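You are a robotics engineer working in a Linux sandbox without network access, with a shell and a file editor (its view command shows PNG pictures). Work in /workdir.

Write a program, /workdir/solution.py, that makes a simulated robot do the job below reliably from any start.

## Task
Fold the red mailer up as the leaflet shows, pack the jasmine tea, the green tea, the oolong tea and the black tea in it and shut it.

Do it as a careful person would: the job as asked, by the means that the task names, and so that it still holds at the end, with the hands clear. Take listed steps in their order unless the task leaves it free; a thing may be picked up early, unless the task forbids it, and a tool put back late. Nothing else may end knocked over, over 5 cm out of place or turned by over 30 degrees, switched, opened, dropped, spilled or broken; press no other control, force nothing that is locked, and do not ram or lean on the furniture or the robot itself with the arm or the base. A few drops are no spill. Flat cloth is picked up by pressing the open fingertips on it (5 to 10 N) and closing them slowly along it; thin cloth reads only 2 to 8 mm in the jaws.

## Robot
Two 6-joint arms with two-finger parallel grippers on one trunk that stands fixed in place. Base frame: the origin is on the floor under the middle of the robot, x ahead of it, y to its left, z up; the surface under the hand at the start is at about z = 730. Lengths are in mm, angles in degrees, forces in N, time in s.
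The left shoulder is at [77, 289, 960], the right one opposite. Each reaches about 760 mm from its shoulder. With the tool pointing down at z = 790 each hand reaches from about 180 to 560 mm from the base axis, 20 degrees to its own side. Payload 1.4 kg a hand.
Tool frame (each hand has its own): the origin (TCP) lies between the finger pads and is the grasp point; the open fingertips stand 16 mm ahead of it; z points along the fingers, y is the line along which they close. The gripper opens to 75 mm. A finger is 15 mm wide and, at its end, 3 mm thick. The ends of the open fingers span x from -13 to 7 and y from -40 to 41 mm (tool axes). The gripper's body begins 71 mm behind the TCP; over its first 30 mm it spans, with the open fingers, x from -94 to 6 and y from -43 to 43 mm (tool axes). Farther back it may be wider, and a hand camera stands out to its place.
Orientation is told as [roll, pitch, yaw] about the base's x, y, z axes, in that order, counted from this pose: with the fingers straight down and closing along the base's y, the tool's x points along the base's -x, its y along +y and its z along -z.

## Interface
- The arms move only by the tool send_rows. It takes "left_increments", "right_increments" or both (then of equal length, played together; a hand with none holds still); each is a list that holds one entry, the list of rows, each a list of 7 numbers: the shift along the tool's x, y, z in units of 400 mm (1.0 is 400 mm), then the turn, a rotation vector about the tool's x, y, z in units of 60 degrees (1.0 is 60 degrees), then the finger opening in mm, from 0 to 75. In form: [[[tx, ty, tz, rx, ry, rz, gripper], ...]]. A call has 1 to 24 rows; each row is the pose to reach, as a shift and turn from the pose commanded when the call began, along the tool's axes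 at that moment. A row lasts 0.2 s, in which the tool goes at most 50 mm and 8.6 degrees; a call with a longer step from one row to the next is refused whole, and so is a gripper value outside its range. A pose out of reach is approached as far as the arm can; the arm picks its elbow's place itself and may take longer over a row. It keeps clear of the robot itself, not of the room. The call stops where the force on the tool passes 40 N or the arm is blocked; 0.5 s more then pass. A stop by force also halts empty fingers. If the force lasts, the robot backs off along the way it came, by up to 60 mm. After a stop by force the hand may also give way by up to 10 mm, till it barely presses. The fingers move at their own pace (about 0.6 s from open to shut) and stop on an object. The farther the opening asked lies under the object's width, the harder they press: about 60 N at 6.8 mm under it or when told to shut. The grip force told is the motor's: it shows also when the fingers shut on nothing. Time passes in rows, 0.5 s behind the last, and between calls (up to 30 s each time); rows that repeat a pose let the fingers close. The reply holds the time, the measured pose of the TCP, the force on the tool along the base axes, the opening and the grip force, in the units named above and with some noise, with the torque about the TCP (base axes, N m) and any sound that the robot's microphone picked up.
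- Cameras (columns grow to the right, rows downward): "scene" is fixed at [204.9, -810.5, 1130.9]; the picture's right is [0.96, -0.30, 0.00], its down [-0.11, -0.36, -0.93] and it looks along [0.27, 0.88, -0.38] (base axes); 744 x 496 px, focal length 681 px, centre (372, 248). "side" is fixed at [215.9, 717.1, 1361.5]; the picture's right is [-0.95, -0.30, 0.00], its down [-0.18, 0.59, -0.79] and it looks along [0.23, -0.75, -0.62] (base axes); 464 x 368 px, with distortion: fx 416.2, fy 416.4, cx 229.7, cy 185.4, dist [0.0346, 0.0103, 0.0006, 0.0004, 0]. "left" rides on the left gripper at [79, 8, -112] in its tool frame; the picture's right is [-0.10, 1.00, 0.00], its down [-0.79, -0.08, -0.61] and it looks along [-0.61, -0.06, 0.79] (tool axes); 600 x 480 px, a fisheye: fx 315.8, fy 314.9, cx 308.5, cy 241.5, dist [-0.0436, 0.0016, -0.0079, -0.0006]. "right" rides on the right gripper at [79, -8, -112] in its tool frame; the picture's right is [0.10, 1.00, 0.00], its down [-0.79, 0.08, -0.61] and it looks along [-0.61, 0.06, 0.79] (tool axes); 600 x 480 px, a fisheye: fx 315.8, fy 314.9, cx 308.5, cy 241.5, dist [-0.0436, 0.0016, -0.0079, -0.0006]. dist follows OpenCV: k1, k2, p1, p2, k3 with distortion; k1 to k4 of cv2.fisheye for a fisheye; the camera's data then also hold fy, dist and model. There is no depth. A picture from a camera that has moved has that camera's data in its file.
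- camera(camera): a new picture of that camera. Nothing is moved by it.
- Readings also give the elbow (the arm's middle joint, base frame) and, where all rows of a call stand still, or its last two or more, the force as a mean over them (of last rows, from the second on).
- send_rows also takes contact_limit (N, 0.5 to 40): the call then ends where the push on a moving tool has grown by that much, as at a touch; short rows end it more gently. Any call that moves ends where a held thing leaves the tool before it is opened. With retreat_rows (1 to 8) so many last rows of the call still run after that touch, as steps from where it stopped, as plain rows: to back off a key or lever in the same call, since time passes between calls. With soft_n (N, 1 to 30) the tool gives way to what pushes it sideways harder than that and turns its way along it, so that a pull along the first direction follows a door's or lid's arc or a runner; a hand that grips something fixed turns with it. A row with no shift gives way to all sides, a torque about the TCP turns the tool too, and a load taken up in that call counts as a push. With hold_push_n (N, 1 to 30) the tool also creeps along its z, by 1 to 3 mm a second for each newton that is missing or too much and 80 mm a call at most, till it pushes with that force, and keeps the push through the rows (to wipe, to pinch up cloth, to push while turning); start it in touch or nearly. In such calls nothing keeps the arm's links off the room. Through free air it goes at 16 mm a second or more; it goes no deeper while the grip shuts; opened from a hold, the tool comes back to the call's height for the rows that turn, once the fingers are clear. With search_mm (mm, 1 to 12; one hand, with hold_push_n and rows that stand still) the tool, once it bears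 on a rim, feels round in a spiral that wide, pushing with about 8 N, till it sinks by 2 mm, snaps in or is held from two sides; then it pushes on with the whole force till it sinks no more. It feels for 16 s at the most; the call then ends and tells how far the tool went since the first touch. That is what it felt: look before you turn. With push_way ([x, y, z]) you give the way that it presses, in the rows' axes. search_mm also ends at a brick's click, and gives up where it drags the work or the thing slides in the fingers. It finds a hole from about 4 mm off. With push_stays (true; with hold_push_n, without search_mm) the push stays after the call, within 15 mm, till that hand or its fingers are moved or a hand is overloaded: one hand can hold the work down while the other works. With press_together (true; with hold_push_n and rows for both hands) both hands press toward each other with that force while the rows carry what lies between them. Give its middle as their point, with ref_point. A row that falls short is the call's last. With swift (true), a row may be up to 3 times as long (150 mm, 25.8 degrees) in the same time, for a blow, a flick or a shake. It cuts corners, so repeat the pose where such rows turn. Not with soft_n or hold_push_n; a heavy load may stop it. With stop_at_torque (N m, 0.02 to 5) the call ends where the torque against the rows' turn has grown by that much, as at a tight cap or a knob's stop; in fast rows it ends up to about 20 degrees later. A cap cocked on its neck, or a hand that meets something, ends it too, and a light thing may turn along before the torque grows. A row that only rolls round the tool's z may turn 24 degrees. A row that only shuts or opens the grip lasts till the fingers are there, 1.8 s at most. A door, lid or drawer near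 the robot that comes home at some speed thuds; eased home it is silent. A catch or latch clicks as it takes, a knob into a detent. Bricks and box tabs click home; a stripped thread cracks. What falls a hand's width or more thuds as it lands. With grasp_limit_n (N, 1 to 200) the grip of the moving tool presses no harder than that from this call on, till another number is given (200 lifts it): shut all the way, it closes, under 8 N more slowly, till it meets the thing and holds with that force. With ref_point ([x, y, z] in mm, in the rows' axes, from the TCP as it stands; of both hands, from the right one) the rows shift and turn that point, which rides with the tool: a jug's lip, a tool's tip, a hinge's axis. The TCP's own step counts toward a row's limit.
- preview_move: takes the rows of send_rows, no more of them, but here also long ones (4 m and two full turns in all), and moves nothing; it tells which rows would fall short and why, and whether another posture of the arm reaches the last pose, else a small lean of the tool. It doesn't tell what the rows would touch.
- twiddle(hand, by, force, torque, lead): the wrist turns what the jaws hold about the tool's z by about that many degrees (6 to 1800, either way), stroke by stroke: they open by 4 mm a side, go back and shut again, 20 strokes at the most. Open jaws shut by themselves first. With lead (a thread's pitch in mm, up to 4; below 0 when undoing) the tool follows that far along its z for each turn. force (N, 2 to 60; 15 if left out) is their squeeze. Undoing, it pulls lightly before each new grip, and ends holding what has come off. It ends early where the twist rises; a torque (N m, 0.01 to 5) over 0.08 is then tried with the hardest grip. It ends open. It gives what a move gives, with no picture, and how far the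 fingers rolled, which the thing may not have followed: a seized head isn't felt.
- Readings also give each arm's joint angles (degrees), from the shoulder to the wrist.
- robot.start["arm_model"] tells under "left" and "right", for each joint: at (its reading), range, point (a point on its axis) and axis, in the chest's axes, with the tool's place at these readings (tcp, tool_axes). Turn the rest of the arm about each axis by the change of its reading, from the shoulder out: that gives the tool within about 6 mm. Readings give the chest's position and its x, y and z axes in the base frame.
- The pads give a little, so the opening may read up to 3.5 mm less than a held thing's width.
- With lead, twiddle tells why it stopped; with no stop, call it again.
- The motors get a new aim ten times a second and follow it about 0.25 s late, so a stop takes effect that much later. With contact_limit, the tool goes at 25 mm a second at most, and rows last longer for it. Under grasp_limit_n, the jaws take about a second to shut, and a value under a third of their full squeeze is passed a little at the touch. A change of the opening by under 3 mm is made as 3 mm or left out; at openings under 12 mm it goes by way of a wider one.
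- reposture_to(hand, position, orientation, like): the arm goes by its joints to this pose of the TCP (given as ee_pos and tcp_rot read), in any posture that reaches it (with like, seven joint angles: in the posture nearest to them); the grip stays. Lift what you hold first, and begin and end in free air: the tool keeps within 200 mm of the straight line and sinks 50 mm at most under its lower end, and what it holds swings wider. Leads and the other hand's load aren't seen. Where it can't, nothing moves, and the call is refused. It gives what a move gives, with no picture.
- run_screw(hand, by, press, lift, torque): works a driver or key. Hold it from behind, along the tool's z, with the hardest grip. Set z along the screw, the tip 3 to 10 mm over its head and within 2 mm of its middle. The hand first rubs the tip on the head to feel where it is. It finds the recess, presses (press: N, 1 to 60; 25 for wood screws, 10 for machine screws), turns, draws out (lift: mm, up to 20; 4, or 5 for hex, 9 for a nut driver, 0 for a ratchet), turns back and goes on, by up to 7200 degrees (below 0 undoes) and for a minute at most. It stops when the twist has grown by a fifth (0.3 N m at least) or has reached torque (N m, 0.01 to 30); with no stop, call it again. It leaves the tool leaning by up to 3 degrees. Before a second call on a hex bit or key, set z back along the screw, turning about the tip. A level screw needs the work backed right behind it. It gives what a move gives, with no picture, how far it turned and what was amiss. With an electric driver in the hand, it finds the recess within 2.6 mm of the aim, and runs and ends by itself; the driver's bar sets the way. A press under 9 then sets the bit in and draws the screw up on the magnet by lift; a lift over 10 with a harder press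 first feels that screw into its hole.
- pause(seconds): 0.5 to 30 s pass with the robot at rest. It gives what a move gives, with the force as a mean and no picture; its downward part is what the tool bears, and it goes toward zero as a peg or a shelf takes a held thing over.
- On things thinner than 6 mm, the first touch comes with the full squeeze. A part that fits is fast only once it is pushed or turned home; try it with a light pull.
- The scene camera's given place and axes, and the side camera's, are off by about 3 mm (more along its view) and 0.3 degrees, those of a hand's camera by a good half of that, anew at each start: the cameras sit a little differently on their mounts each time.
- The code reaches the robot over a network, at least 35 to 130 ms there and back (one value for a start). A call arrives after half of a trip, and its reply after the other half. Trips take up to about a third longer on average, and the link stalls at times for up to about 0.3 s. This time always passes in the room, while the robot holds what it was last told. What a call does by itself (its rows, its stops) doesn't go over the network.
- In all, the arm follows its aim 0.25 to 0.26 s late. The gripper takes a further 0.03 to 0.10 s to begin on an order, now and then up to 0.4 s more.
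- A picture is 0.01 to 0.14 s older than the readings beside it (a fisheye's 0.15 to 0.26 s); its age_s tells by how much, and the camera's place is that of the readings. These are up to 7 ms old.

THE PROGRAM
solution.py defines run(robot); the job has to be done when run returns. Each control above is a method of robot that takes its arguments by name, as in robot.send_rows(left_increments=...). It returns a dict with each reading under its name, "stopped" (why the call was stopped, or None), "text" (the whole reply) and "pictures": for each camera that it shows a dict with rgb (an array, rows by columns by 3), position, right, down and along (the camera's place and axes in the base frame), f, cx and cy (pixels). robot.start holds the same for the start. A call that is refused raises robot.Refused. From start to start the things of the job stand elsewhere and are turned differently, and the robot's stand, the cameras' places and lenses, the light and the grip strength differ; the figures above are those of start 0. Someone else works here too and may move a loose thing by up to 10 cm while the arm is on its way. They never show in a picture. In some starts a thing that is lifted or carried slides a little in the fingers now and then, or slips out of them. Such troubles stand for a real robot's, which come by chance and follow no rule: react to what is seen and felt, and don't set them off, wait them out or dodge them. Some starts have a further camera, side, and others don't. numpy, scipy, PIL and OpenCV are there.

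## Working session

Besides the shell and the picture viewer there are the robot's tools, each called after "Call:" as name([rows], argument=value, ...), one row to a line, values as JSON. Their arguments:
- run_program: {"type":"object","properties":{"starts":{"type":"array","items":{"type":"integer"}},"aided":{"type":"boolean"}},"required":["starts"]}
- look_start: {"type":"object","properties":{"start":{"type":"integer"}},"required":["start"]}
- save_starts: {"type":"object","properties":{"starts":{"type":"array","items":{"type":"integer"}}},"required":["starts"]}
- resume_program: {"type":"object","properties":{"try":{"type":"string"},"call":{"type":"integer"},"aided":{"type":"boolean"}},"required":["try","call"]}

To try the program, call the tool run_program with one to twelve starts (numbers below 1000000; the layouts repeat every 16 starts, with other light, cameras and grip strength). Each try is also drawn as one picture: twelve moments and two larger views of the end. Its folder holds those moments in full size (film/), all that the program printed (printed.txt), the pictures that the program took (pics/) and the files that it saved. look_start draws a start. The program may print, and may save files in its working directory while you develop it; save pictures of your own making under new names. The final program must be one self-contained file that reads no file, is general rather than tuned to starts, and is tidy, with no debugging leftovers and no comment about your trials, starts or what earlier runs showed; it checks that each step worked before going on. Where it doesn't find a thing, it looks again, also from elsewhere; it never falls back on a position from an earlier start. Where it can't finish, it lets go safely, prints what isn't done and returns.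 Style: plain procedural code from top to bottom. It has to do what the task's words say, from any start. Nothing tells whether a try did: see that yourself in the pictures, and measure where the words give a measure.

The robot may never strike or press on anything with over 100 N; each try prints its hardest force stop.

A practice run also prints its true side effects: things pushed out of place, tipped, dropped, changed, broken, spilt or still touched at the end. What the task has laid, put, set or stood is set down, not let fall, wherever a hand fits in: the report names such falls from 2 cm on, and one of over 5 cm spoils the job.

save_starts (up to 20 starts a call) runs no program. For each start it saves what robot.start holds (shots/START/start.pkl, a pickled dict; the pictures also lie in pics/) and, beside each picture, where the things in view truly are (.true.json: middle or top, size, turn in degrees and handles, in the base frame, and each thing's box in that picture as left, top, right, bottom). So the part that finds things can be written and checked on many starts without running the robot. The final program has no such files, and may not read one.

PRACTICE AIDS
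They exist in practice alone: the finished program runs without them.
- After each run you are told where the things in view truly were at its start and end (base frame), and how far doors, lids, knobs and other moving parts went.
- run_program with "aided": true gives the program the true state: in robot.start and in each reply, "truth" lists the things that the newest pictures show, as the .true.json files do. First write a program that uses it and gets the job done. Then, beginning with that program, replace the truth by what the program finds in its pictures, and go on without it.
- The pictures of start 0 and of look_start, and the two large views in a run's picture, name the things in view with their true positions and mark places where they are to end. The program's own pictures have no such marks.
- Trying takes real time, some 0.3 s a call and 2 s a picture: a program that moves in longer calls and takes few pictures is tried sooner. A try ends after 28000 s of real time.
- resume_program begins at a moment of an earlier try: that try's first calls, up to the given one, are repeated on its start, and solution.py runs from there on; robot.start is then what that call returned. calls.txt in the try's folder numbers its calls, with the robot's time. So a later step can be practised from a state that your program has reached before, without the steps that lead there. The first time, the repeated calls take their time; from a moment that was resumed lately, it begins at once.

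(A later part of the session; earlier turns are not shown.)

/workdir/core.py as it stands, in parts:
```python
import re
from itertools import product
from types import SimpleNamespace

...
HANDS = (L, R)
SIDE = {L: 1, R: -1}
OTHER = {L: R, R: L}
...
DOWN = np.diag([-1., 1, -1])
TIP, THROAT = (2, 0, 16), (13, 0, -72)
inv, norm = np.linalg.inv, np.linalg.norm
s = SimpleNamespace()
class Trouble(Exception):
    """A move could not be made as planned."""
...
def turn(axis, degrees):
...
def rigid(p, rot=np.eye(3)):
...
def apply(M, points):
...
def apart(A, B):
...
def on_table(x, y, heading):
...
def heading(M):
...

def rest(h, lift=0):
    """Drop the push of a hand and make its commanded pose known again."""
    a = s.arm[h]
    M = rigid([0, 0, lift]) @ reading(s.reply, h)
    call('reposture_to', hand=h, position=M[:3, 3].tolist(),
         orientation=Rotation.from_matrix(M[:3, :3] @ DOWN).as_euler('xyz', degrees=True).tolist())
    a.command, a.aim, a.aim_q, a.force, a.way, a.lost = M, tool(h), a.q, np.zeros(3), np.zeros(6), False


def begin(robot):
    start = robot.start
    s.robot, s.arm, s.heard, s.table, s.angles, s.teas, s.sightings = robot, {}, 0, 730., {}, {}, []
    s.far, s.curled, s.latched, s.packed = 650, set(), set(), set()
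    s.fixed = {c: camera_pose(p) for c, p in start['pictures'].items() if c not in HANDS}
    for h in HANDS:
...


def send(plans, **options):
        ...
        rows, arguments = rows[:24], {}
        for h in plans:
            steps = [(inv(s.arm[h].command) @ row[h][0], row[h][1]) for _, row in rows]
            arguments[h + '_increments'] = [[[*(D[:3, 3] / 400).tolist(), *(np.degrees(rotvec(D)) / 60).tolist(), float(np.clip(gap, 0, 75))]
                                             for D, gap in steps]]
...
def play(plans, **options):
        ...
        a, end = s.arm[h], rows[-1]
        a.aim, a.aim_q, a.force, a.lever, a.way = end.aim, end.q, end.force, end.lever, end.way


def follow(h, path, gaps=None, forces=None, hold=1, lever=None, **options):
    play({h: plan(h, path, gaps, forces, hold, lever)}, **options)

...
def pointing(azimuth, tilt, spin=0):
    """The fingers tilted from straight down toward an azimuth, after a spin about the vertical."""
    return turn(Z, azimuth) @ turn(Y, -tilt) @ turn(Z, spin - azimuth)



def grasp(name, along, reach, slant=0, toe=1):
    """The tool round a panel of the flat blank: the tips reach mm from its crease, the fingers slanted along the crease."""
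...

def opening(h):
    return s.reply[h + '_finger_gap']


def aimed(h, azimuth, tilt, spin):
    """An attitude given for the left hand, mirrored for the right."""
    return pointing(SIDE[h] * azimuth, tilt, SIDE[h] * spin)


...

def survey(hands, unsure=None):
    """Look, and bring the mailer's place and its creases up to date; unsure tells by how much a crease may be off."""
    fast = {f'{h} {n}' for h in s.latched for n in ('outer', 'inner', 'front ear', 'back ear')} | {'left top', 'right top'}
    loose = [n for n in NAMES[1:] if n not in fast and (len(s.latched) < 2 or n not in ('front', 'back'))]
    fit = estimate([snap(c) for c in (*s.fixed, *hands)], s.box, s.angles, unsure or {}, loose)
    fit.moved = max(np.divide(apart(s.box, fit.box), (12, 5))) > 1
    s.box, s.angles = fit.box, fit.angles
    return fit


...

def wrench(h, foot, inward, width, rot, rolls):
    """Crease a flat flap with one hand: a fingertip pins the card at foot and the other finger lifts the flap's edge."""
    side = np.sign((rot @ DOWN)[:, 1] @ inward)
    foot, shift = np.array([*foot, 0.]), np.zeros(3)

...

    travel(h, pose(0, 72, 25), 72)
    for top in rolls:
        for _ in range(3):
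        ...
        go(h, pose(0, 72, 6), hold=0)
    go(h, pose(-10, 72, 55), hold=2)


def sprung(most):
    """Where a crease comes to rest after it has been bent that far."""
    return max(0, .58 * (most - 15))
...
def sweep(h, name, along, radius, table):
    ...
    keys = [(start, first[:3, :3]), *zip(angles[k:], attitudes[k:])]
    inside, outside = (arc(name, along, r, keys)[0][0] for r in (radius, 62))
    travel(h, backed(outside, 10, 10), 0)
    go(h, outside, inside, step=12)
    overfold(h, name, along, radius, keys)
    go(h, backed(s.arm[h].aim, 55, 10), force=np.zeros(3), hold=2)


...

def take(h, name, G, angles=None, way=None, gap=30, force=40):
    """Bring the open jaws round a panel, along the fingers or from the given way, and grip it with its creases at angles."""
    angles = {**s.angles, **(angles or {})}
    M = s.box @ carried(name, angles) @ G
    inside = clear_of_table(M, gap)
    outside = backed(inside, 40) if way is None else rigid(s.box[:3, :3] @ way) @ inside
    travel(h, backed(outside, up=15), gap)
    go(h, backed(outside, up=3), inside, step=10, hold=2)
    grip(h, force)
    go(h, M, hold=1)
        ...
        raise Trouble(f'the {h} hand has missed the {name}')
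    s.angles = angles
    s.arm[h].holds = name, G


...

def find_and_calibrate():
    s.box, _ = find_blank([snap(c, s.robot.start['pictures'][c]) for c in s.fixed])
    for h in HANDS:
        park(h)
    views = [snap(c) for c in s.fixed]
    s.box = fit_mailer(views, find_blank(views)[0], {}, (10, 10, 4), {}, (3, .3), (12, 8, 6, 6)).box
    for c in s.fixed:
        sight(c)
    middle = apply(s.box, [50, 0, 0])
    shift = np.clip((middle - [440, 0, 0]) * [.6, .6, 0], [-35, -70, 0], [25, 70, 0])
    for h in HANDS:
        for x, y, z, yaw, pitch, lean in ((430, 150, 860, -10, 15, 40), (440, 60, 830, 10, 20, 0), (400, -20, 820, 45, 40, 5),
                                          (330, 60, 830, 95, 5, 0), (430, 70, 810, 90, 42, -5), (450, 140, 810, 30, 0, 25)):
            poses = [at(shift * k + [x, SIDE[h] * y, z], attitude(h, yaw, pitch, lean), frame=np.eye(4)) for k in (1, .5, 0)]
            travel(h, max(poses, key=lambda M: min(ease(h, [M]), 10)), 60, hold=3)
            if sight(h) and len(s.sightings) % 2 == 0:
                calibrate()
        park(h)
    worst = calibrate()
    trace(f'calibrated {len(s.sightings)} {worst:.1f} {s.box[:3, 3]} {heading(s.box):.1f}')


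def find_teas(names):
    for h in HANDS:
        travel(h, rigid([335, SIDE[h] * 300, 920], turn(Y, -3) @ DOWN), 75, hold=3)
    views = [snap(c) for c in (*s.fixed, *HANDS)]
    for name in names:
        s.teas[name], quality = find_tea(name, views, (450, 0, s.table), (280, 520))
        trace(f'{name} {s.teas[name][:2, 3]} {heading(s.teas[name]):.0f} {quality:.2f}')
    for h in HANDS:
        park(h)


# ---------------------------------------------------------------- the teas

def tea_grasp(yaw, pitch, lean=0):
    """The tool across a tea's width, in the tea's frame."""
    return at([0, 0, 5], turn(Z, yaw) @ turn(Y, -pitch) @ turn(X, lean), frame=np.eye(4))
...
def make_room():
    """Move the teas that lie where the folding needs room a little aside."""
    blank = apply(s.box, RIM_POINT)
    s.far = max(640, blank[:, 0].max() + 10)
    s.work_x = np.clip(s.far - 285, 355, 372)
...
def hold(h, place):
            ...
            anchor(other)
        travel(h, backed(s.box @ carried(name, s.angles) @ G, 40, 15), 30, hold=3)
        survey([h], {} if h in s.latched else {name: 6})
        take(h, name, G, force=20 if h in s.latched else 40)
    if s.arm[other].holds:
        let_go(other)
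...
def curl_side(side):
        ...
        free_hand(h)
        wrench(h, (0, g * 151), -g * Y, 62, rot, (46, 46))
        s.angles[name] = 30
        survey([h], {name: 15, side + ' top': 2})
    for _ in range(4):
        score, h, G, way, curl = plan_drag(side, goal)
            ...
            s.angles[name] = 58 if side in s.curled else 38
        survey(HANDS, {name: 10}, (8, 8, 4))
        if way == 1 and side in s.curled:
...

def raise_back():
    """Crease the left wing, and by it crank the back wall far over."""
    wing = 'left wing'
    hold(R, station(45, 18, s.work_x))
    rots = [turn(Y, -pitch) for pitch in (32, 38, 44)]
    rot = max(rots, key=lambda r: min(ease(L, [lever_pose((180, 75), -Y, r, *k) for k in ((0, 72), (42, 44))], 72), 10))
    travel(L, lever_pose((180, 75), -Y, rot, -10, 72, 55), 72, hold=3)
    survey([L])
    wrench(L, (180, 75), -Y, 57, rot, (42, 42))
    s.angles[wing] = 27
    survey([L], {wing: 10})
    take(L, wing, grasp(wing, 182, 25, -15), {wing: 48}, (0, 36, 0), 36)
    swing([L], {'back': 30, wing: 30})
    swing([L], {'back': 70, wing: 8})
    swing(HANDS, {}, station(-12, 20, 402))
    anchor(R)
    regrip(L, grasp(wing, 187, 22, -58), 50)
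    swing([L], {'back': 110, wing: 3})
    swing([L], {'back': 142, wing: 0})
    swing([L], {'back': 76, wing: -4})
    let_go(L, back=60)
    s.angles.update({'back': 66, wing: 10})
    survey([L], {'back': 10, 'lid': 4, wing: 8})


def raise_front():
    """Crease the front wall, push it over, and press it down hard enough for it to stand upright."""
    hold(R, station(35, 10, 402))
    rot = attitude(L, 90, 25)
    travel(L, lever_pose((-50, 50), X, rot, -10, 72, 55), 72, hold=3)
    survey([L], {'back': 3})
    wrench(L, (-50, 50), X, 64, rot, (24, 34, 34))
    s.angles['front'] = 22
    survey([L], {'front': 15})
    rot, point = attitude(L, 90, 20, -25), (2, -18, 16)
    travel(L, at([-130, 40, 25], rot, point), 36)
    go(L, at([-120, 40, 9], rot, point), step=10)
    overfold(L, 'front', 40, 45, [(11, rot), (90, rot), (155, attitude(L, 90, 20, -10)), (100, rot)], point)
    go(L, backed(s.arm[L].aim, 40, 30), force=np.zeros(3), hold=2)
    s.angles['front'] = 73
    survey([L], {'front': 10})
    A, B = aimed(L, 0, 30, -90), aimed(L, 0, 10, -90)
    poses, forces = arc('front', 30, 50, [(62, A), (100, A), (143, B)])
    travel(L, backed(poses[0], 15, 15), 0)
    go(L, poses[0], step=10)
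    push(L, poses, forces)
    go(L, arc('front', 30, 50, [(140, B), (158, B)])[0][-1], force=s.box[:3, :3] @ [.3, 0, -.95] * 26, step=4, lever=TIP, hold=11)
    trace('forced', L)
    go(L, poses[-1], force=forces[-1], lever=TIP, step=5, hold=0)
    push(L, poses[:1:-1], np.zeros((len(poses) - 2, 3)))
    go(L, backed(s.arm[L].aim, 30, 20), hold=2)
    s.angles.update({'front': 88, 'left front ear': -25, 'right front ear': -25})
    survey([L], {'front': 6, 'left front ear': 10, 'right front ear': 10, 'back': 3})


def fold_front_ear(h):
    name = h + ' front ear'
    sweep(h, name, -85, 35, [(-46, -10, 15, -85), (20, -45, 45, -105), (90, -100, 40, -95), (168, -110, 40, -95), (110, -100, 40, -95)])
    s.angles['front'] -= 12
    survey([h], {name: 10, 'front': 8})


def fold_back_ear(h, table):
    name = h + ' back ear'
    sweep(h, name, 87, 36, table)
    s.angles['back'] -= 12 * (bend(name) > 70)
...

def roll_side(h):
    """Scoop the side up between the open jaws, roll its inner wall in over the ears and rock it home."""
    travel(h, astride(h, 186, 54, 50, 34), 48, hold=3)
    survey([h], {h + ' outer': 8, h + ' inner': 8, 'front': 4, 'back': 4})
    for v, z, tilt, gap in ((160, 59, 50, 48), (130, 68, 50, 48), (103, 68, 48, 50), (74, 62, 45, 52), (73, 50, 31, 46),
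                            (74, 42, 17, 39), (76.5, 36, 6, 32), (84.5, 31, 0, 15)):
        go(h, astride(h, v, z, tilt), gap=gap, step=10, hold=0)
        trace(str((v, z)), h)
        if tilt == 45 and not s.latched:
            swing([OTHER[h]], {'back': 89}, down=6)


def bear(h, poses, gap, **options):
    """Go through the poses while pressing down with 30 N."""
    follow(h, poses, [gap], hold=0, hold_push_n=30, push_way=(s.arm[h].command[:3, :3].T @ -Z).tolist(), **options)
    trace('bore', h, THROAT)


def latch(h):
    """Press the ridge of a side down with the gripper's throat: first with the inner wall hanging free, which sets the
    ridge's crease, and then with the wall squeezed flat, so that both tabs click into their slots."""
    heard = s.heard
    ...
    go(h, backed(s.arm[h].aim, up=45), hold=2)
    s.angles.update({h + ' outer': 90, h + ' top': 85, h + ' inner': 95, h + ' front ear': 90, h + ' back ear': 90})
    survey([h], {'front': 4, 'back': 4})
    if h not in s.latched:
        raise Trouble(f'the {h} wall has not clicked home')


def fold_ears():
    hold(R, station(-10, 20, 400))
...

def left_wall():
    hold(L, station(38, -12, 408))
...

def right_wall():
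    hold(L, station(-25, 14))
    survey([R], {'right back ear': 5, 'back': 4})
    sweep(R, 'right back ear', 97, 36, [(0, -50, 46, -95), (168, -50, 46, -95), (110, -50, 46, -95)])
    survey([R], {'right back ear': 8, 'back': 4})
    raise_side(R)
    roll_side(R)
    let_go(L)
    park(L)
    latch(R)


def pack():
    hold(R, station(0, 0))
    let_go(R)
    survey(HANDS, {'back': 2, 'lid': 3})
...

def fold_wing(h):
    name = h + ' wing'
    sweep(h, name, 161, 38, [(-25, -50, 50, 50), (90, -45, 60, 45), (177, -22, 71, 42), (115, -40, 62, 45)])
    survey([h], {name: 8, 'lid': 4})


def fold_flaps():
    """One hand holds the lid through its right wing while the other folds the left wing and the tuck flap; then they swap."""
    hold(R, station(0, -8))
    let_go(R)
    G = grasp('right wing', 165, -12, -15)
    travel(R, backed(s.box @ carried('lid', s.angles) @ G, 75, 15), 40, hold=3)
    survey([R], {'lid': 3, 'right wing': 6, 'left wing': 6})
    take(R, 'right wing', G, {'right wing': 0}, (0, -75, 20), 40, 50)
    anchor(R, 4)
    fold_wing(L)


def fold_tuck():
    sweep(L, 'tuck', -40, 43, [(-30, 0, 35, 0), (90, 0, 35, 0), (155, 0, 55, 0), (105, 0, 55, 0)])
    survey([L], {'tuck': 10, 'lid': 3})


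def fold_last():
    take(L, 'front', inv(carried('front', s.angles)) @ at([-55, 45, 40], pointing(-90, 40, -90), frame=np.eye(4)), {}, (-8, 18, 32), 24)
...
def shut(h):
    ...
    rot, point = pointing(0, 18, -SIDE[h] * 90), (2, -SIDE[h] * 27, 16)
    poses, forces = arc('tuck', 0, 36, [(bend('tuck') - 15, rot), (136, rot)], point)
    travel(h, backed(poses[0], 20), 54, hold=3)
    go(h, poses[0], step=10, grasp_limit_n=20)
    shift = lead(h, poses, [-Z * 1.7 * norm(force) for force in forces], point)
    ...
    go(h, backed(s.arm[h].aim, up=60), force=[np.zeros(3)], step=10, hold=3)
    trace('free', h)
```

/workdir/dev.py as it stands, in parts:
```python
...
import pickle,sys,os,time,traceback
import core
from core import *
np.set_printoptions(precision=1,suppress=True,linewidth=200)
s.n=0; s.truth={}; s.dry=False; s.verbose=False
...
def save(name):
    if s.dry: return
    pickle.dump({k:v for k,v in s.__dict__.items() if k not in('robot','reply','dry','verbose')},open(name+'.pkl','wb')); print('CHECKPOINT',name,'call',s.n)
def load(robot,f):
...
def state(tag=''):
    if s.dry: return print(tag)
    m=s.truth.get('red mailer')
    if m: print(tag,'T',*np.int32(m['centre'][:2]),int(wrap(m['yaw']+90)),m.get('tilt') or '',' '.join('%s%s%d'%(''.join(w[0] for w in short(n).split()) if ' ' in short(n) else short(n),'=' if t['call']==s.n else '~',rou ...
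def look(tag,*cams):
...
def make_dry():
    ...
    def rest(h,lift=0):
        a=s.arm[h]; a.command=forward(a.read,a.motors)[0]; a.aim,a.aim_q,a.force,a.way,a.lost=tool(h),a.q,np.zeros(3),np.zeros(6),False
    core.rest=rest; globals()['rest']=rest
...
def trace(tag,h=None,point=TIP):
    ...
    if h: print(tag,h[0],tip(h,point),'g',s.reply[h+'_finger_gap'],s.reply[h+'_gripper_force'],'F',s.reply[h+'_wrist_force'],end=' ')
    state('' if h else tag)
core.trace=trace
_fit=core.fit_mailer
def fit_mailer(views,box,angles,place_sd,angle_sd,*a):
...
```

```bash
cd /workdir; mkdir -p old/v111; cp src/*.py dev.py old/v111/
python - <<'E'
import re
def sub(f,a,b,n=1):
    t=open(f).read(); assert t.count(a)>=1,(f,a); assert n!=1 or t.count(a)==1,(f,a,t.count(a)); open(f,'w').write(t.replace(a,b))
c,e,f='src/c_arm.py','src/e_job.py','src/f_steps.py'
# grip check in play
sub(c,"""        a.aim, a.aim_q, a.force, a.lever, a.way = end.aim, end.q, end.force, end.lever, end.way
""","""        a.aim, a.aim_q, a.force, a.lever, a.way = end.aim, end.q, end.force, end.lever, end.way
    for h, a in s.arm.items():
        if a.holds and opening(h) < .7:
            raise Trouble(f'the {h} hand has lost the {a.holds[0]}')
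""")
sub(e,"""def opening(h):
    return s.reply[h + '_finger_gap']


""","")
sub(c,"""def rest(h, lift=0):
    \"\"\"Drop the push of a hand and make its commanded pose known again.\"\"\"
    a = s.arm[h]
    M = rigid([0, 0, lift]) @ reading(s.reply, h)
""","""def opening(h):
    return s.reply[h + '_finger_gap']


def rest(h):
    \"\"\"Drop the push of a hand and make its commanded pose known again.\"\"\"
    a, M = s.arm[h], reading(s.reply, h)
""")
sub(c,"a.command, a.aim, a.aim_q, a.force, a.way, a.lost = M, tool(h), a.q, np.zeros(3), np.zeros(6), False","a.command, a.aim, a.aim_q, a.force, a.way = M, tool(h), a.q, np.zeros(3), np.zeros(6)")
sub(c,"""            for h in plans:
                s.arm[h].lost = True
""","")
sub(c,"""s.table, s.angles, s.teas, s.sightings = robot, {}, 0, 730., {}, {}, []
    s.far, s.curled, s.latched, s.packed = 650, set(), set(), set()
""","""s.table, s.angles, s.teas, s.sightings = robot, {}, 0, 730., {}, {}, []
    s.far, s.calibrated, s.curled, s.latched, s.packed = 650, False, set(), set(), []
""")
sub(c,"""@ turn(Z, spin - azimuth)



""","""@ turn(Z, spin - azimuth)


""")
sub(e,"""def survey(hands, unsure=None):
    \"\"\"Look, and bring the mailer's place and its creases up to date; unsure tells by how much a crease may be off.\"\"\"
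    fast = {f'{h} {n}' for h in s.latched for n in ('outer', 'inner', 'front ear', 'back ear')} | {'left top', 'right top'}
    loose = [n for n in NAMES[1:] if n not in fast and (len(s.latched) < 2 or n not in ('front', 'back'))]
    fit = estimate([snap(c) for c in (*s.fixed, *hands)], s.box, s.angles, unsure or {}, loose)
    fit.moved = max(np.divide(apart(s.box, fit.box), (12, 5))) > 1
    s.box, s.angles = fit.box, fit.angles
    return fit
""","""def loose_creases():
    fast = {f'{h} {n}' for h in s.latched for n in ('outer', 'inner', 'front ear', 'back ear')} | {'left top', 'right top'}
    return [n for n in NAMES[1:] if n not in fast and (len(s.latched) < 2 or n not in ('front', 'back'))]


def survey(hands, unsure=None, views=()):
    \"\"\"Look, and bring the mailer's place and its creases up to date; unsure tells by how much a crease may be off.\"\"\"
    fit = estimate([*views, *map(snap, (*s.fixed, *hands))], s.box, s.angles, unsure or {}, loose_creases())
    if fit.quality < .4:
        raise Trouble('the mailer does not look as it should')
    fit.moved = max(np.divide(apart(s.box, fit.box), (12, 5))) > 1
    s.box, s.angles = fit.box, fit.angles
    for h, a in s.arm.items():
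        if a.holds and a.holds[0] in PANELS and apart(s.box @ carried(a.holds[0], s.angles) @ a.holds[1], a.aim)[0] > 18:
            raise Trouble(f'the mailer has slid in the {h} hand')
    return fit


def approach(h, pose, gap, unsure=None):
    \"\"\"Travel to a pose given in the mailer's frame, and look from there whether the mailer is still where it was.\"\"\"
    for _ in range(3):
        travel(h, s.box @ pose, gap, hold=3)
        if not survey([h], unsure).moved:
            return
    raise Trouble('the mailer does not keep its place')


def local(M):
    return inv(s.box) @ M


def require(name, least):
    if bend(name) < least:
        raise Trouble(f'the crease of the {name} stands at only {bend(name):.0f} degrees')
""")
sub(e,"""def wrench(h, foot, inward, width, rot, rolls):
    \"\"\"Crease a flat flap with one hand: a fingertip pins the card at foot and the other finger lifts the flap's edge.\"\"\"
""","""def wrench(h, name, foot, width, rot, rolls):
    \"\"\"Crease a flat flap with one hand: a fingertip pins the card at foot and the other finger lifts the flap's edge.\"\"\"
    inward = -np.array([*PANELS[name][2], 0.])
""")
sub(e,"""    travel(h, pose(0, 72, 25), 72)
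    for top in rolls:""","""    approach(h, local(pose(-10, 72, 55)), 72)
    go(h, pose(0, 72, 25), hold=2)
    for top in rolls:""")
sub(e,"""    go(h, pose(-10, 72, 55), hold=2)
""","""    go(h, pose(-10, 72, 55), hold=2)
    s.angles[name] = .6 * rolls[-1]
    survey([h], {name: 15})
    require(name, .4 * rolls[-1])
""")
sub(e,"""def take(h, name, G, angles=None, way=None, gap=30, force=40):
    \"\"\"Bring the open jaws round a panel, along the fingers or from the given way, and grip it with its creases at angles.\"\"\"
    angles = {**s.angles, **(angles or {})}
    M = s.box @ carried(name, angles) @ G
    inside = clear_of_table(M, gap)
    outside = backed(inside, 40) if way is None else rigid(s.box[:3, :3] @ way) @ inside
    travel(h, backed(outside, up=15), gap)
    go(h, backed(outside, up=3), inside, step=10, hold=2)
""","""def take(h, name, G, angles=None, way=None, gap=30, force=40, unsure=None):
    \"\"\"Bring the open jaws round a panel, along the fingers or from the given way, and grip it with its creases at angles.\"\"\"
    def poses():
        M = s.box @ carried(name, {**s.angles, **(angles or {})}) @ G
        inside = clear_of_table(M, gap)
        return M, inside, backed(inside, 40) if way is None else rigid(s.box[:3, :3] @ way) @ inside

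    approach(h, local(backed(poses()[2], up=15)), gap, unsure)
    M, inside, outside = poses()
    go(h, backed(outside, up=3), inside, step=10, hold=2)
""")
sub(e,"""    s.angles = angles
    s.arm[h].holds = name, G
""","""    s.angles.update(angles or {})
    s.arm[h].holds = name, G
""")
sub(e,"""    inside, outside = (arc(name, along, r, keys)[0][0] for r in (radius, 62))
    travel(h, backed(outside, 10, 10), 0)
    go(h, outside, inside, step=12)
""","""    travel(h, backed(arc(name, along, 62, keys)[0][0], 10, 10), 0)
    go(h, *(arc(name, along, r, keys)[0][0] for r in (62, radius)), step=12)
""")
E
python - <<'E'
t=open('/workdir/src/f_steps.py').read()
def sub(a,b):
    global t
    assert t.count(a)==1,(a,t.count(a)); t=t.replace(a,b)
def body(name,new):
    global t
    i=t.index('def %s('%name); j=t.find('\n\n\n',i); j=len(t) if j<0 else j
    t=t[:i]+new.strip('\n')+t[j:]
body('find_and_calibrate','''
def find_and_calibrate():
    """Find the flat blank, and learn from pictures of it how the arms and the cameras truly stand."""
    s.sightings = []
    for a in s.arm.values():
        a.true, a.mount, a.aim = a.read, a.told_mount, forward(a.read, a.aim_q)[0]
    s.box, _ = find_blank([snap(c, s.robot.start['pictures'][c]) for c in s.fixed])
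    for h in HANDS:
        park(h)
    views = [snap(c) for c in s.fixed]
    box, share = find_blank(views)
    trace(f'blank {share:.2f}')
    if share < .3:
        box, share = find_blank(views + [snap(h) for h in HANDS])
    if share < .2:
        raise Trouble('the mailer is not to be seen')
    s.box = fit_mailer(views, box, {}, (10, 10, 4), {}, (3, .3), (12, 8, 6, 6)).box
    for c in s.fixed:
        sight(c)
    middle = apply(s.box, [50, 0, 0])
    shift = np.clip((middle - [440, 0, 0]) * [.6, .6, 0], [-35, -70, 0], [25, 70, 0])
    for h in HANDS:
        for x, y, z, yaw, pitch, lean in ((430, 150, 860, -10, 15, 40), (440, 60, 830, 10, 20, 0), (400, -20, 820, 45, 40, 5),
                                          (330, 60, 830, 95, 5, 0), (430, 70, 810, 90, 42, -5), (450, 140, 810, 30, 0, 25)):
            poses = [at(shift * k + [x, SIDE[h] * y, z], attitude(h, yaw, pitch, lean), frame=np.eye(4)) for k in (1, .5, 0)]
            travel(h, max(poses, key=lambda M: min(ease(h, [M]), 10)), 60, hold=3)
            if sight(h) and len(s.sightings) % 2 == 0:
                calibrate()
        park(h)
    worst = calibrate()
    trace(f'calibrated {len(s.sightings)} {worst:.1f} {s.box[:3, 3]} {heading(s.box):.1f}')
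    box = s.box
    survey(())
    if min(sum(seen[0] == h for seen in s.sightings) for h in HANDS) < 4 or max(np.divide(apart(box, s.box), (4, 1.5))) > 1:
        raise Trouble('the calibration has failed')
    s.box, s.calibrated = box, True
''')
body('find_teas','''
def find_teas():
    """Find the teas that are not yet packed; for one that is not seen well, look from elsewhere too."""
    names, views = [n for n in TEA_TINT if n not in s.packed], [snap(c) for c in s.fixed]
    for x, y, z, pitch in ((335, 300, 920, 3), (400, 200, 960, 0), (300, 400, 920, 10)):
        for h in HANDS:
            travel(h, rigid([x, SIDE[h] * y, z], turn(Y, -pitch) @ DOWN), 75, hold=3)
        views += [snap(h) for h in HANDS]
        for name in names[:]:
            place, quality = find_tea(name, views, (450, 0, s.table), (280, 520))
            trace(f'{name} {place[:2, 3]} {heading(place):.0f} {quality:.2f}')
            if quality > .3:
                s.teas[name] = place
                names.remove(name)
        if not names:
            break
    for h in HANDS:
        park(h)
    if names:
        raise Trouble(f'the {names[0]} is not to be seen')
''')
sub("""    blank = apply(s.box, RIM_POINT)
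    s.far""","""    find_teas()
    blank = apply(s.box, RIM_POINT)
    s.far""")
sub("""        travel(h, backed(s.box @ carried(name, s.angles) @ G, 40, 15), 30, hold=3)
        survey([h], {} if h in s.latched else {name: 6})
        take(h, name, G, force=20 if h in s.latched else 40)
""","""        take(h, name, G, force=20 if h in s.latched else 40, unsure={} if h in s.latched else {name: 6})
        if h not in s.latched and bend(h + ' outer') > 10:
            swing([h], {h + ' outer': 0, name: 58})
""")
sub("""        wrench(h, (0, g * 151), -g * Y, 62, rot, (46, 46))
        s.angles[name] = 30
        survey([h], {name: 15, side + ' top': 2})
""","""        wrench(h, name, (0, g * 151), 62, rot, (46, 46))
""")
sub("survey(HANDS, {name: 10}, (8, 8, 4))","survey(HANDS, {name: 10})")
body('raise_back','''
def raise_back():
    """Crease the left wing, and by it crank the back wall far over."""
    wing = 'left wing'
    if bend('back') > 55:
        return
    hold(R, station(45, 18, s.work_x))
    if bend('back') < 12:
        if bend(wing) < 20:
            rots = [turn(Y, -pitch) for pitch in (32, 38, 44)]
            rot = max(rots, key=lambda r: min(ease(L, [lever_pose((180, 75), -Y, r, *k) for k in ((0, 72), (42, 44))], 72), 10))
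            wrench(L, wing, (180, 75), 57, rot, (42, 42))
        take(L, wing, grasp(wing, 182, 25, -15), {wing: 48}, (0, 36, 0), 36)
        swing([L], {'back': 30, wing: 30})
    else:
        take(L, wing, grasp(wing, 182, 25, -15), {}, (0, 45, 0), 40, unsure={'back': 6, wing: 6})
    swing([L], {'back': 70, wing: 8})
    swing(HANDS, {}, station(-12, 20, 402))
    anchor(R)
    regrip(L, grasp(wing, 187, 22, -58), 50)
    swing([L], {'back': 110, wing: 3})
    swing([L], {'back': 142, wing: 0})
    swing([L], {'back': 76, wing: -4})
    let_go(L, back=60)
    s.angles.update({'back': 66, wing: 10})
    survey([L], {'back': 10, 'lid': 4, wing: 8})
    require('back', 55)
''')
body('raise_front','''
def raise_front():
    """Crease the front wall, push it over, and press it down hard enough for it to stand upright."""
    hold(R, station(35, 10, 402))
    if bend('front') < 16:
        wrench(L, 'front', (-50, 50), 64, attitude(L, 90, 25), (24, 34, 34))
    if bend('front') < 62:
        rot, point = attitude(L, 90, 20, -25), (2, -18, 16)
        travel(L, at([-130, 40, 25], rot, point), 36)
        go(L, at([-120, 40, 9], rot, point), step=10)
        overfold(L, 'front', 40, 45, [(11, rot), (90, rot), (155, attitude(L, 90, 20, -10)), (100, rot)], point)
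        go(L, backed(s.arm[L].aim, 40, 30), force=np.zeros(3), hold=2)
        s.angles['front'] = 73
        survey([L], {'front': 10})
        require('front', 55)
    A, B = aimed(L, 0, 30, -90), aimed(L, 0, 10, -90)
    poses, forces = arc('front', 30, 50, [(min(62, bend('front') - 10), A), (100, A), (143, B)])
    travel(L, backed(poses[0], 15, 15), 0)
    go(L, poses[0], step=10)
    push(L, poses, forces)
    go(L, arc('front', 30, 50, [(140, B), (158, B)])[0][-1], force=s.box[:3, :3] @ [.3, 0, -.95] * 26, step=4, lever=TIP, hold=11)
    trace('forced', L)
    go(L, poses[-1], force=forces[-1], lever=TIP, step=5, hold=0)
    push(L, poses[:1:-1], np.zeros((len(poses) - 2, 3)))
    go(L, backed(s.arm[L].aim, 30, 20), hold=2)
    s.angles.update({'front': 89, 'left front ear': -34, 'right front ear': -34})
    survey([L], {'front': 6, 'left front ear': 10, 'right front ear': 10, 'back': 3})
    require('front', 78)
''')
body('fold_front_ear','''
def fold_front_ear(h):
    name = h + ' front ear'
    if bend(name) < 76:
        sweep(h, name, -85, 35, [(-62, -10, 15, -85), (-40, -10, 15, -85), (20, -45, 45, -105), (90, -100, 40, -95),
                                 (168, -110, 40, -95), (110, -100, 40, -95)])
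        s.angles['front'] -= 12
        survey([h], {name: 10, 'front': 8})
        require(name, 72)
''')
body('fold_back_ear','''
def fold_back_ear(h, table, least):
    name = h + ' back ear'
    if bend(name) < least + 4:
        sweep(h, name, 87, 36, table)
        s.angles['back'] -= 12 * (bend(name) > 70)
        survey([h], {name: 10, 'back': 8})
        require(name, least)
''')
body('fold_ears','''
def left_ears():
    hold(R, station(-10, 20, 400))
    survey([L], {'back': 3})
    fold_front_ear(L)
    fold_back_ear(L, [(-22, -90, 45, 30), (30, -90, 45, 30), (90, -45, 40, 35), (168, -10, 50, 20), (110, -45, 42, 30)], 72)


def right_ears():
    """The back ear is bent only half way, to serve as a handle."""
    hold(L, station(30, -15))
    survey([R], {'back': 3})
    fold_back_ear(R, [(-20, -100, 30, 70), (30, -75, 40, 40), (90, -60, 40, 20), (112, -55, 40, 17), (70, -62, 40, 25)], 40)
    fold_front_ear(R)
    right_front(R)
''')
body('left_wall','''
def rolled(h):
    return bend(h + ' outer') > 70 and bend(h + ' top') + bend(h + ' inner') > 140


def left_wall():
    """The right hand holds the back wall upright by its ear while the left hand rolls its side in."""
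    if L in s.latched:
        return
    if not rolled(L):
        hold(L, station(38, -12, 408))
        survey([R], {'right back ear': 5, 'back': 5, 'front': 4})
    take(R, 'right back ear', grasp('right back ear', 90, 34, -36))
    swing([R], {'back': 89 if rolled(L) else 77}, down=6)
    roll_side(L)
    latch(L)
''')
body('right_wall','''
def right_wall():
    if R in s.latched:
        return
    hold(L, station(-25, 14))
    survey([R], {'right back ear': 5, 'back': 4})
    if bend('right back ear') < 76 and not rolled(R):
        sweep(R, 'right back ear', 97, 36, [(0, -50, 46, -95), (168, -50, 46, -95), (110, -50, 46, -95)])
        survey([R], {'right back ear': 8, 'back': 4})
        require('right back ear', 72)
    roll_side(R)
    let_go(L)
    park(L)
    latch(R)
''')
body('roll_side','''
def roll_side(h):
    """Scoop the side up between the open jaws, roll its inner wall in over the ears and rock it home."""
    if rolled(h):
        approach(h, local(astride(h, 80, 75, 6)), 50)
    else:
        if bend(h + ' outer') < 28:
            raise_side(h)
        approach(h, local(astride(h, 186, 54, 50)), 48, {h + ' outer': 8, h + ' inner': 8, 'front': 4, 'back': 4})
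        require(h + ' outer', 24)
        for v, z, tilt, gap in ((160, 59, 50, 48), (130, 68, 50, 48), (103, 68, 48, 50), (74, 62, 45, 52), (73, 50, 31, 46)):
            go(h, astride(h, v, z, tilt), gap=gap, step=10, hold=0)
            trace(str((v, z)), h)
            if tilt == 45 and not s.latched:
                s.angles.update({h + ' outer': 85, h + ' top': 60, h + ' inner': 60})
                swing([OTHER[h]], {'back': 89}, down=6)
    for v, z, tilt, gap in ((74, 42, 17, 39), (76.5, 36, 6, 32), (84.5, 31, 0, 15)):
        go(h, astride(h, v, z, tilt), gap=gap, step=10, hold=0)
        trace(str((v, z)), h)
    s.angles.update({h + ' outer': 90, h + ' top': 85, h + ' inner': 95, h + ' front ear': 90, h + ' back ear': 90})
''')
sub("""    s.angles.update({h + ' outer': 90, h + ' top': 85, h + ' inner': 95, h + ' front ear': 90, h + ' back ear': 90})
    survey([h], {'front': 4, 'back': 4})
    if h not in s.latched:
        raise Trouble(f'the {h} wall has not clicked home')
""","""    if h not in s.latched:
        raise Trouble(f'the {h} wall has not clicked home')
    s.angles.update({'front': 90, 'back': 90})
    survey([h], {'front': 4, 'back': 4})
""")
body('pack','''
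def pack(name):
    """Lay a tea into the box: two lie side by side on the floor, two on top of them."""
    if max(np.divide(apart(s.box, station(0, 0)), (30, 12))) > 1 or s.arm[R].holds or s.arm[L].holds:
        hold(R, station(0, 0))
        let_go(R)
        survey(HANDS, {'back': 2, 'lid': 3})
    if name not in s.teas:
        find_teas()
    layer, second = divmod(len(s.packed), 2)
    sides = [-np.sign(local(s.teas[s.packed[-1]])[1, 3])] if second else [1, -1]
    slots = [(s.box @ rigid([1, g * 31, 2 + 20 * layer]), 1. * (g * s.teas[name][1, 3] < 0)) for g in sides]
    if plan_tea(name, slots, [36])[0] < 6:
        spots = [on_table(x, np.sign(s.teas[name][1, 3]) * y, 0) for x in (380, 440, 500) for y in (200, 260)]
        move_tea(name, [(spot, crowding(name, spot)) for spot in spots])
    move_tea(name, slots, [36], 66 - 16 * layer)
    s.packed.append(name)
''')
body('fold_wing','''
def fold_wing(h):
    name = h + ' wing'
    sweep(h, name, 161, 38, [(-25, -50, 50, 50), (90, -45, 60, 45), (177, -22, 71, 42), (115, -40, 62, 45)])
    survey([h], {name: 8, 'lid': 4})
    require(name, 80)
''')
body('fold_flaps','''
def fold_flaps():
    """The right hand holds the lid through its wing while the left hand folds the other wing and the tuck flap."""
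    hold(R, station(0, -8))
    let_go(R)
    take(R, 'right wing', grasp('right wing', 165, -12, -15), {'right wing': 0}, (0, -75, 20), 40, 50,
         {'lid': 3, 'right wing': 6, 'left wing': 6})
    anchor(R, 4)
    if bend('left wing') < 84:
        fold_wing(L)
    if bend('tuck') < 76:
        sweep(L, 'tuck', -40, 43, [(-30, 0, 35, 0), (90, 0, 35, 0), (155, 0, 55, 0), (105, 0, 55, 0)])
        survey([L], {'tuck': 10, 'lid': 3})
        require('tuck', 72)
''')
body('fold_tuck','@@')
t=t.replace('@@\n\n\n','')
body('fold_last','''
def fold_last_wing():
    """The left hand holds the front wall while the right hand folds its wing."""
    take(L, 'front', inv(carried('front', s.angles)) @ at([-55, 45, 40], pointing(-90, 40, -90), frame=np.eye(4)), {}, (-8, 18, 32), 24)
    anchor(L, 8)
    if s.arm[R].holds:
        let_go(R, 40, 75)
    if bend('right wing') < 84:
        fold_wing(R)
    let_go(L, 24, 40)
''')
sub("""    poses, forces = arc('tuck', 0, 36, [(bend('tuck') - 15, rot), (136, rot)], point)
    travel(h, backed(poses[0], 20), 54, hold=3)
""","""    keys = [(bend('tuck') - 15, rot), (136, rot)]
    approach(h, local(backed(arc('tuck', 0, 36, keys, point)[0][0], 20)), 54)
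    poses, forces = arc('tuck', 0, 36, keys, point)
""")
sub("""    trace('free', h)""","""    trace('free', h)
    s.angles.update({'lid': 90, 'tuck': 90, 'left wing': 90, 'right wing': 90})
    park(h)
    survey(HANDS, {'lid': 10})
    require('lid', 85)""")
open('/workdir/src/f_steps.py','w').write(t)
open('/workdir/src/g_run.py','w').write('''

# ---------------------------------------------------------------- the job

def stand_clear():
    """Stop pushing, set down or let go what the hands hold, and draw them back."""
    for h in HANDS:
        rest(h)
    for h, a in s.arm.items():
        held, a.holds = a.holds, None
        if held and held[0] in TEA_TINT:
            s.teas.pop(held[0], None)
        if tool(h)[2, 3] < s.table + 240:
            let_go(h, min(75, max(36, opening(h) + 12)), 55, 20)
    for h in HANDS:
        park(h)


def look_round():
    """Survey the mailer from several sides, with every loose crease in doubt."""
    views = []
    for h in HANDS:
        for position, rot in (([400, SIDE[h] * 210, 930], attitude(h, 0, 20, 35)), ([320, SIDE[h] * 90, 930], attitude(h, 20, 5))):
            travel(h, rigid(position, rot @ DOWN), 75, hold=3)
            views.append(snap(h))
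        park(h)
    survey((), {name: 12 for name in loose_creases()}, views)


def persist(step, *arguments):
    """Do a step; where it goes wrong, let go, look afresh and take it up again from what is seen."""
    for tries_left in (3, 2, 1, 0):
        try:
            if tries_left < 3:
                stand_clear()
                if s.calibrated:
                    look_round()
            return step(*arguments)
        except Trouble as trouble:
            if not tries_left:
                raise
            trace(f'TROUBLE {trouble}')


def curl_sides():
    for side in (s.first, OTHER[s.first]):
        if side not in s.curled or max(np.divide(apart(s.box, station(40, 6, s.work_x)), (40, 15))) > 1:
            curl_side(side)


STEPS = [('find the mailer', find_and_calibrate), ('make room', make_room), ('crease the sides', curl_sides),
         ('raise the back wall', raise_back), ('raise the front wall', raise_front),
         ('fold the left ears', left_ears), ('fold the right ears', right_ears),
         ('roll in the left wall', left_wall), ('roll in the right wall', right_wall),
         *((f'pack the {name}', pack, name) for name in TEA_TINT),
         ('fold the flaps of the lid', fold_flaps), ('fold the last wing', fold_last_wing), ('shut the lid', shut, L)]


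def run(robot):
    begin(robot)
    for k, (_, *step) in enumerate(STEPS):
        try:
            persist(*step)
        except Trouble as trouble:
            print(f'Stopped because {trouble}. Not done: ' + ', '.join(title for title, *_ in STEPS[k:]) + '.')
            with suppress(Trouble):
                stand_clear()
            return
    print('The mailer is folded, packed and shut.')
''')
t=open('/workdir/src/a_math.py').read()
open('/workdir/src/a_math.py','w').write(t.replace('import re\n','import re\nfrom contextlib import suppress\n'))
E
python - <<'E'
t=open('/workdir/dev.py').read()
i=t.index('_fit=core.fit_mailer'); 
t=t[:i]+'''_est=core.estimate
def ab(n): return ''.join(w[0] for w in n.split()) if ' ' in n else n
def estimate(views,box,angles,unsure,loose):
    t0=time.process_time(); fit=_est(views,box,angles,unsure,loose)
    T=true_angles(); fresh={short(n) for n,t in s.truth.items() if 'now' in t and t['call']>s.n-len(views)}
    tb=true_box() if 'red mailer' in s.truth else fit.box
    if s.__dict__.get('keep',1): pickle.dump(dict(views=[(v.name,v.picture,v.camera,v.balls) for v in views],box=box,angles=dict(angles),sd=unsure,loose=loose,T=T,fresh=fresh,tbox=tb,table=s.table),open('sv%03d.pkl'%s.n,'wb'))
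    D=inv(tb)@fit.box
    print('  sv',s.n,'off',D[:2,3].round(),'%.1f'%heading(D),'moved %.0f %.0f'%apart(box,fit.box),'q %.2f'%fit.quality,'%.0fs'%(time.process_time()-t0),' '.join('%s %.0f/%.0f%s'%(ab(n),fit.angles.get(n,0),T.get(n,np.nan),'' if n in fresh else '?') for n in loose if n in unsure or fit.angles.get(n,0)!=angles.get(n,0) or n in fresh and abs(T[n]-fit.angles.get(n,0))>12))
    return fit
core.estimate=estimate
_persist=core.persist
def persist(step,*a):
    save('c%d'%s.n); print('##',step.__name__,*a,'call',s.n,'t',s.reply.get('clock'),'real %.0f'%(time.time()-T0)); _persist(step,*a)
core.persist=persist
T0=time.time()
def steps(robot,names,start=None):
    if start: load(robot,start)
    else: begin(robot)
    for i,n in enumerate(names):
        print('##',n,'call',s.n,'t',s.reply.get('clock')); exec(n,core.__dict__); save('c%d'%s.n)
def whole(robot,start=None,first=None):
    "the whole job, or from a checkpoint and the step of that name on"
    if start:
        core.begin=lambda r: load(r,start); core.STEPS[:]=core.STEPS[[x[1].__name__+''.join(x[2:3]) for x in core.STEPS].index(first):]
    try: core.run(robot)
    except Exception: print(traceback.format_exc()); builtins.print(traceback.format_exc()[-400:])
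    look('END',L,R); print('real %.0f'%(time.time()-T0),'clock',s.reply['clock'],'calls',s.n)
'''
t=t.replace('''import core
from core import *
''','''import core,builtins
from core import *
LOUD=False
def print(*a,**k):
    if LOUD or s.dry: return builtins.print(*a,**k)
    with open('log.txt','a') as f: builtins.print(*a,**k,file=f)
''').replace(",a.way,a.lost=tool(h),a.q,np.zeros(3),np.zeros(6),False",",a.way=tool(h),a.q,np.zeros(3),np.zeros(6)").replace("; print('CHECKPOINT',name,'call',s.n)","")
t=t.replace("""    state('' if h else tag)
""","""    if tag.startswith('TROUBLE'): tag+=' '+str([(f.name,f.lineno) for f in traceback.extract_tb(sys.exc_info()[2])][1:]); builtins.print(s.n,tag[:150])
    state('' if h else tag)
""").replace("""    if s.dry: return print(tag)
    m=s.truth.get('red mailer')
""","""    if s.dry or 'red mailer' not in s.truth: return print(tag)
    m=s.truth.get('red mailer')
""")
open('/workdir/dev.py','w').write(t)
E
python build.py && cat > solution.py <<'E'
import sys; sys.path.insert(0,'/workdir')
from exp import *
def run(robot):
    s.keep=0
    whole(robot)
E
python -c "import solution"; python -m pyflakes core.py 2>/dev/null | head; df -h /workdir | tail -1; du -sh runs
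```

```text
/dev/vda        252G  3.0G   79G   4% /
1.5G	runs
```

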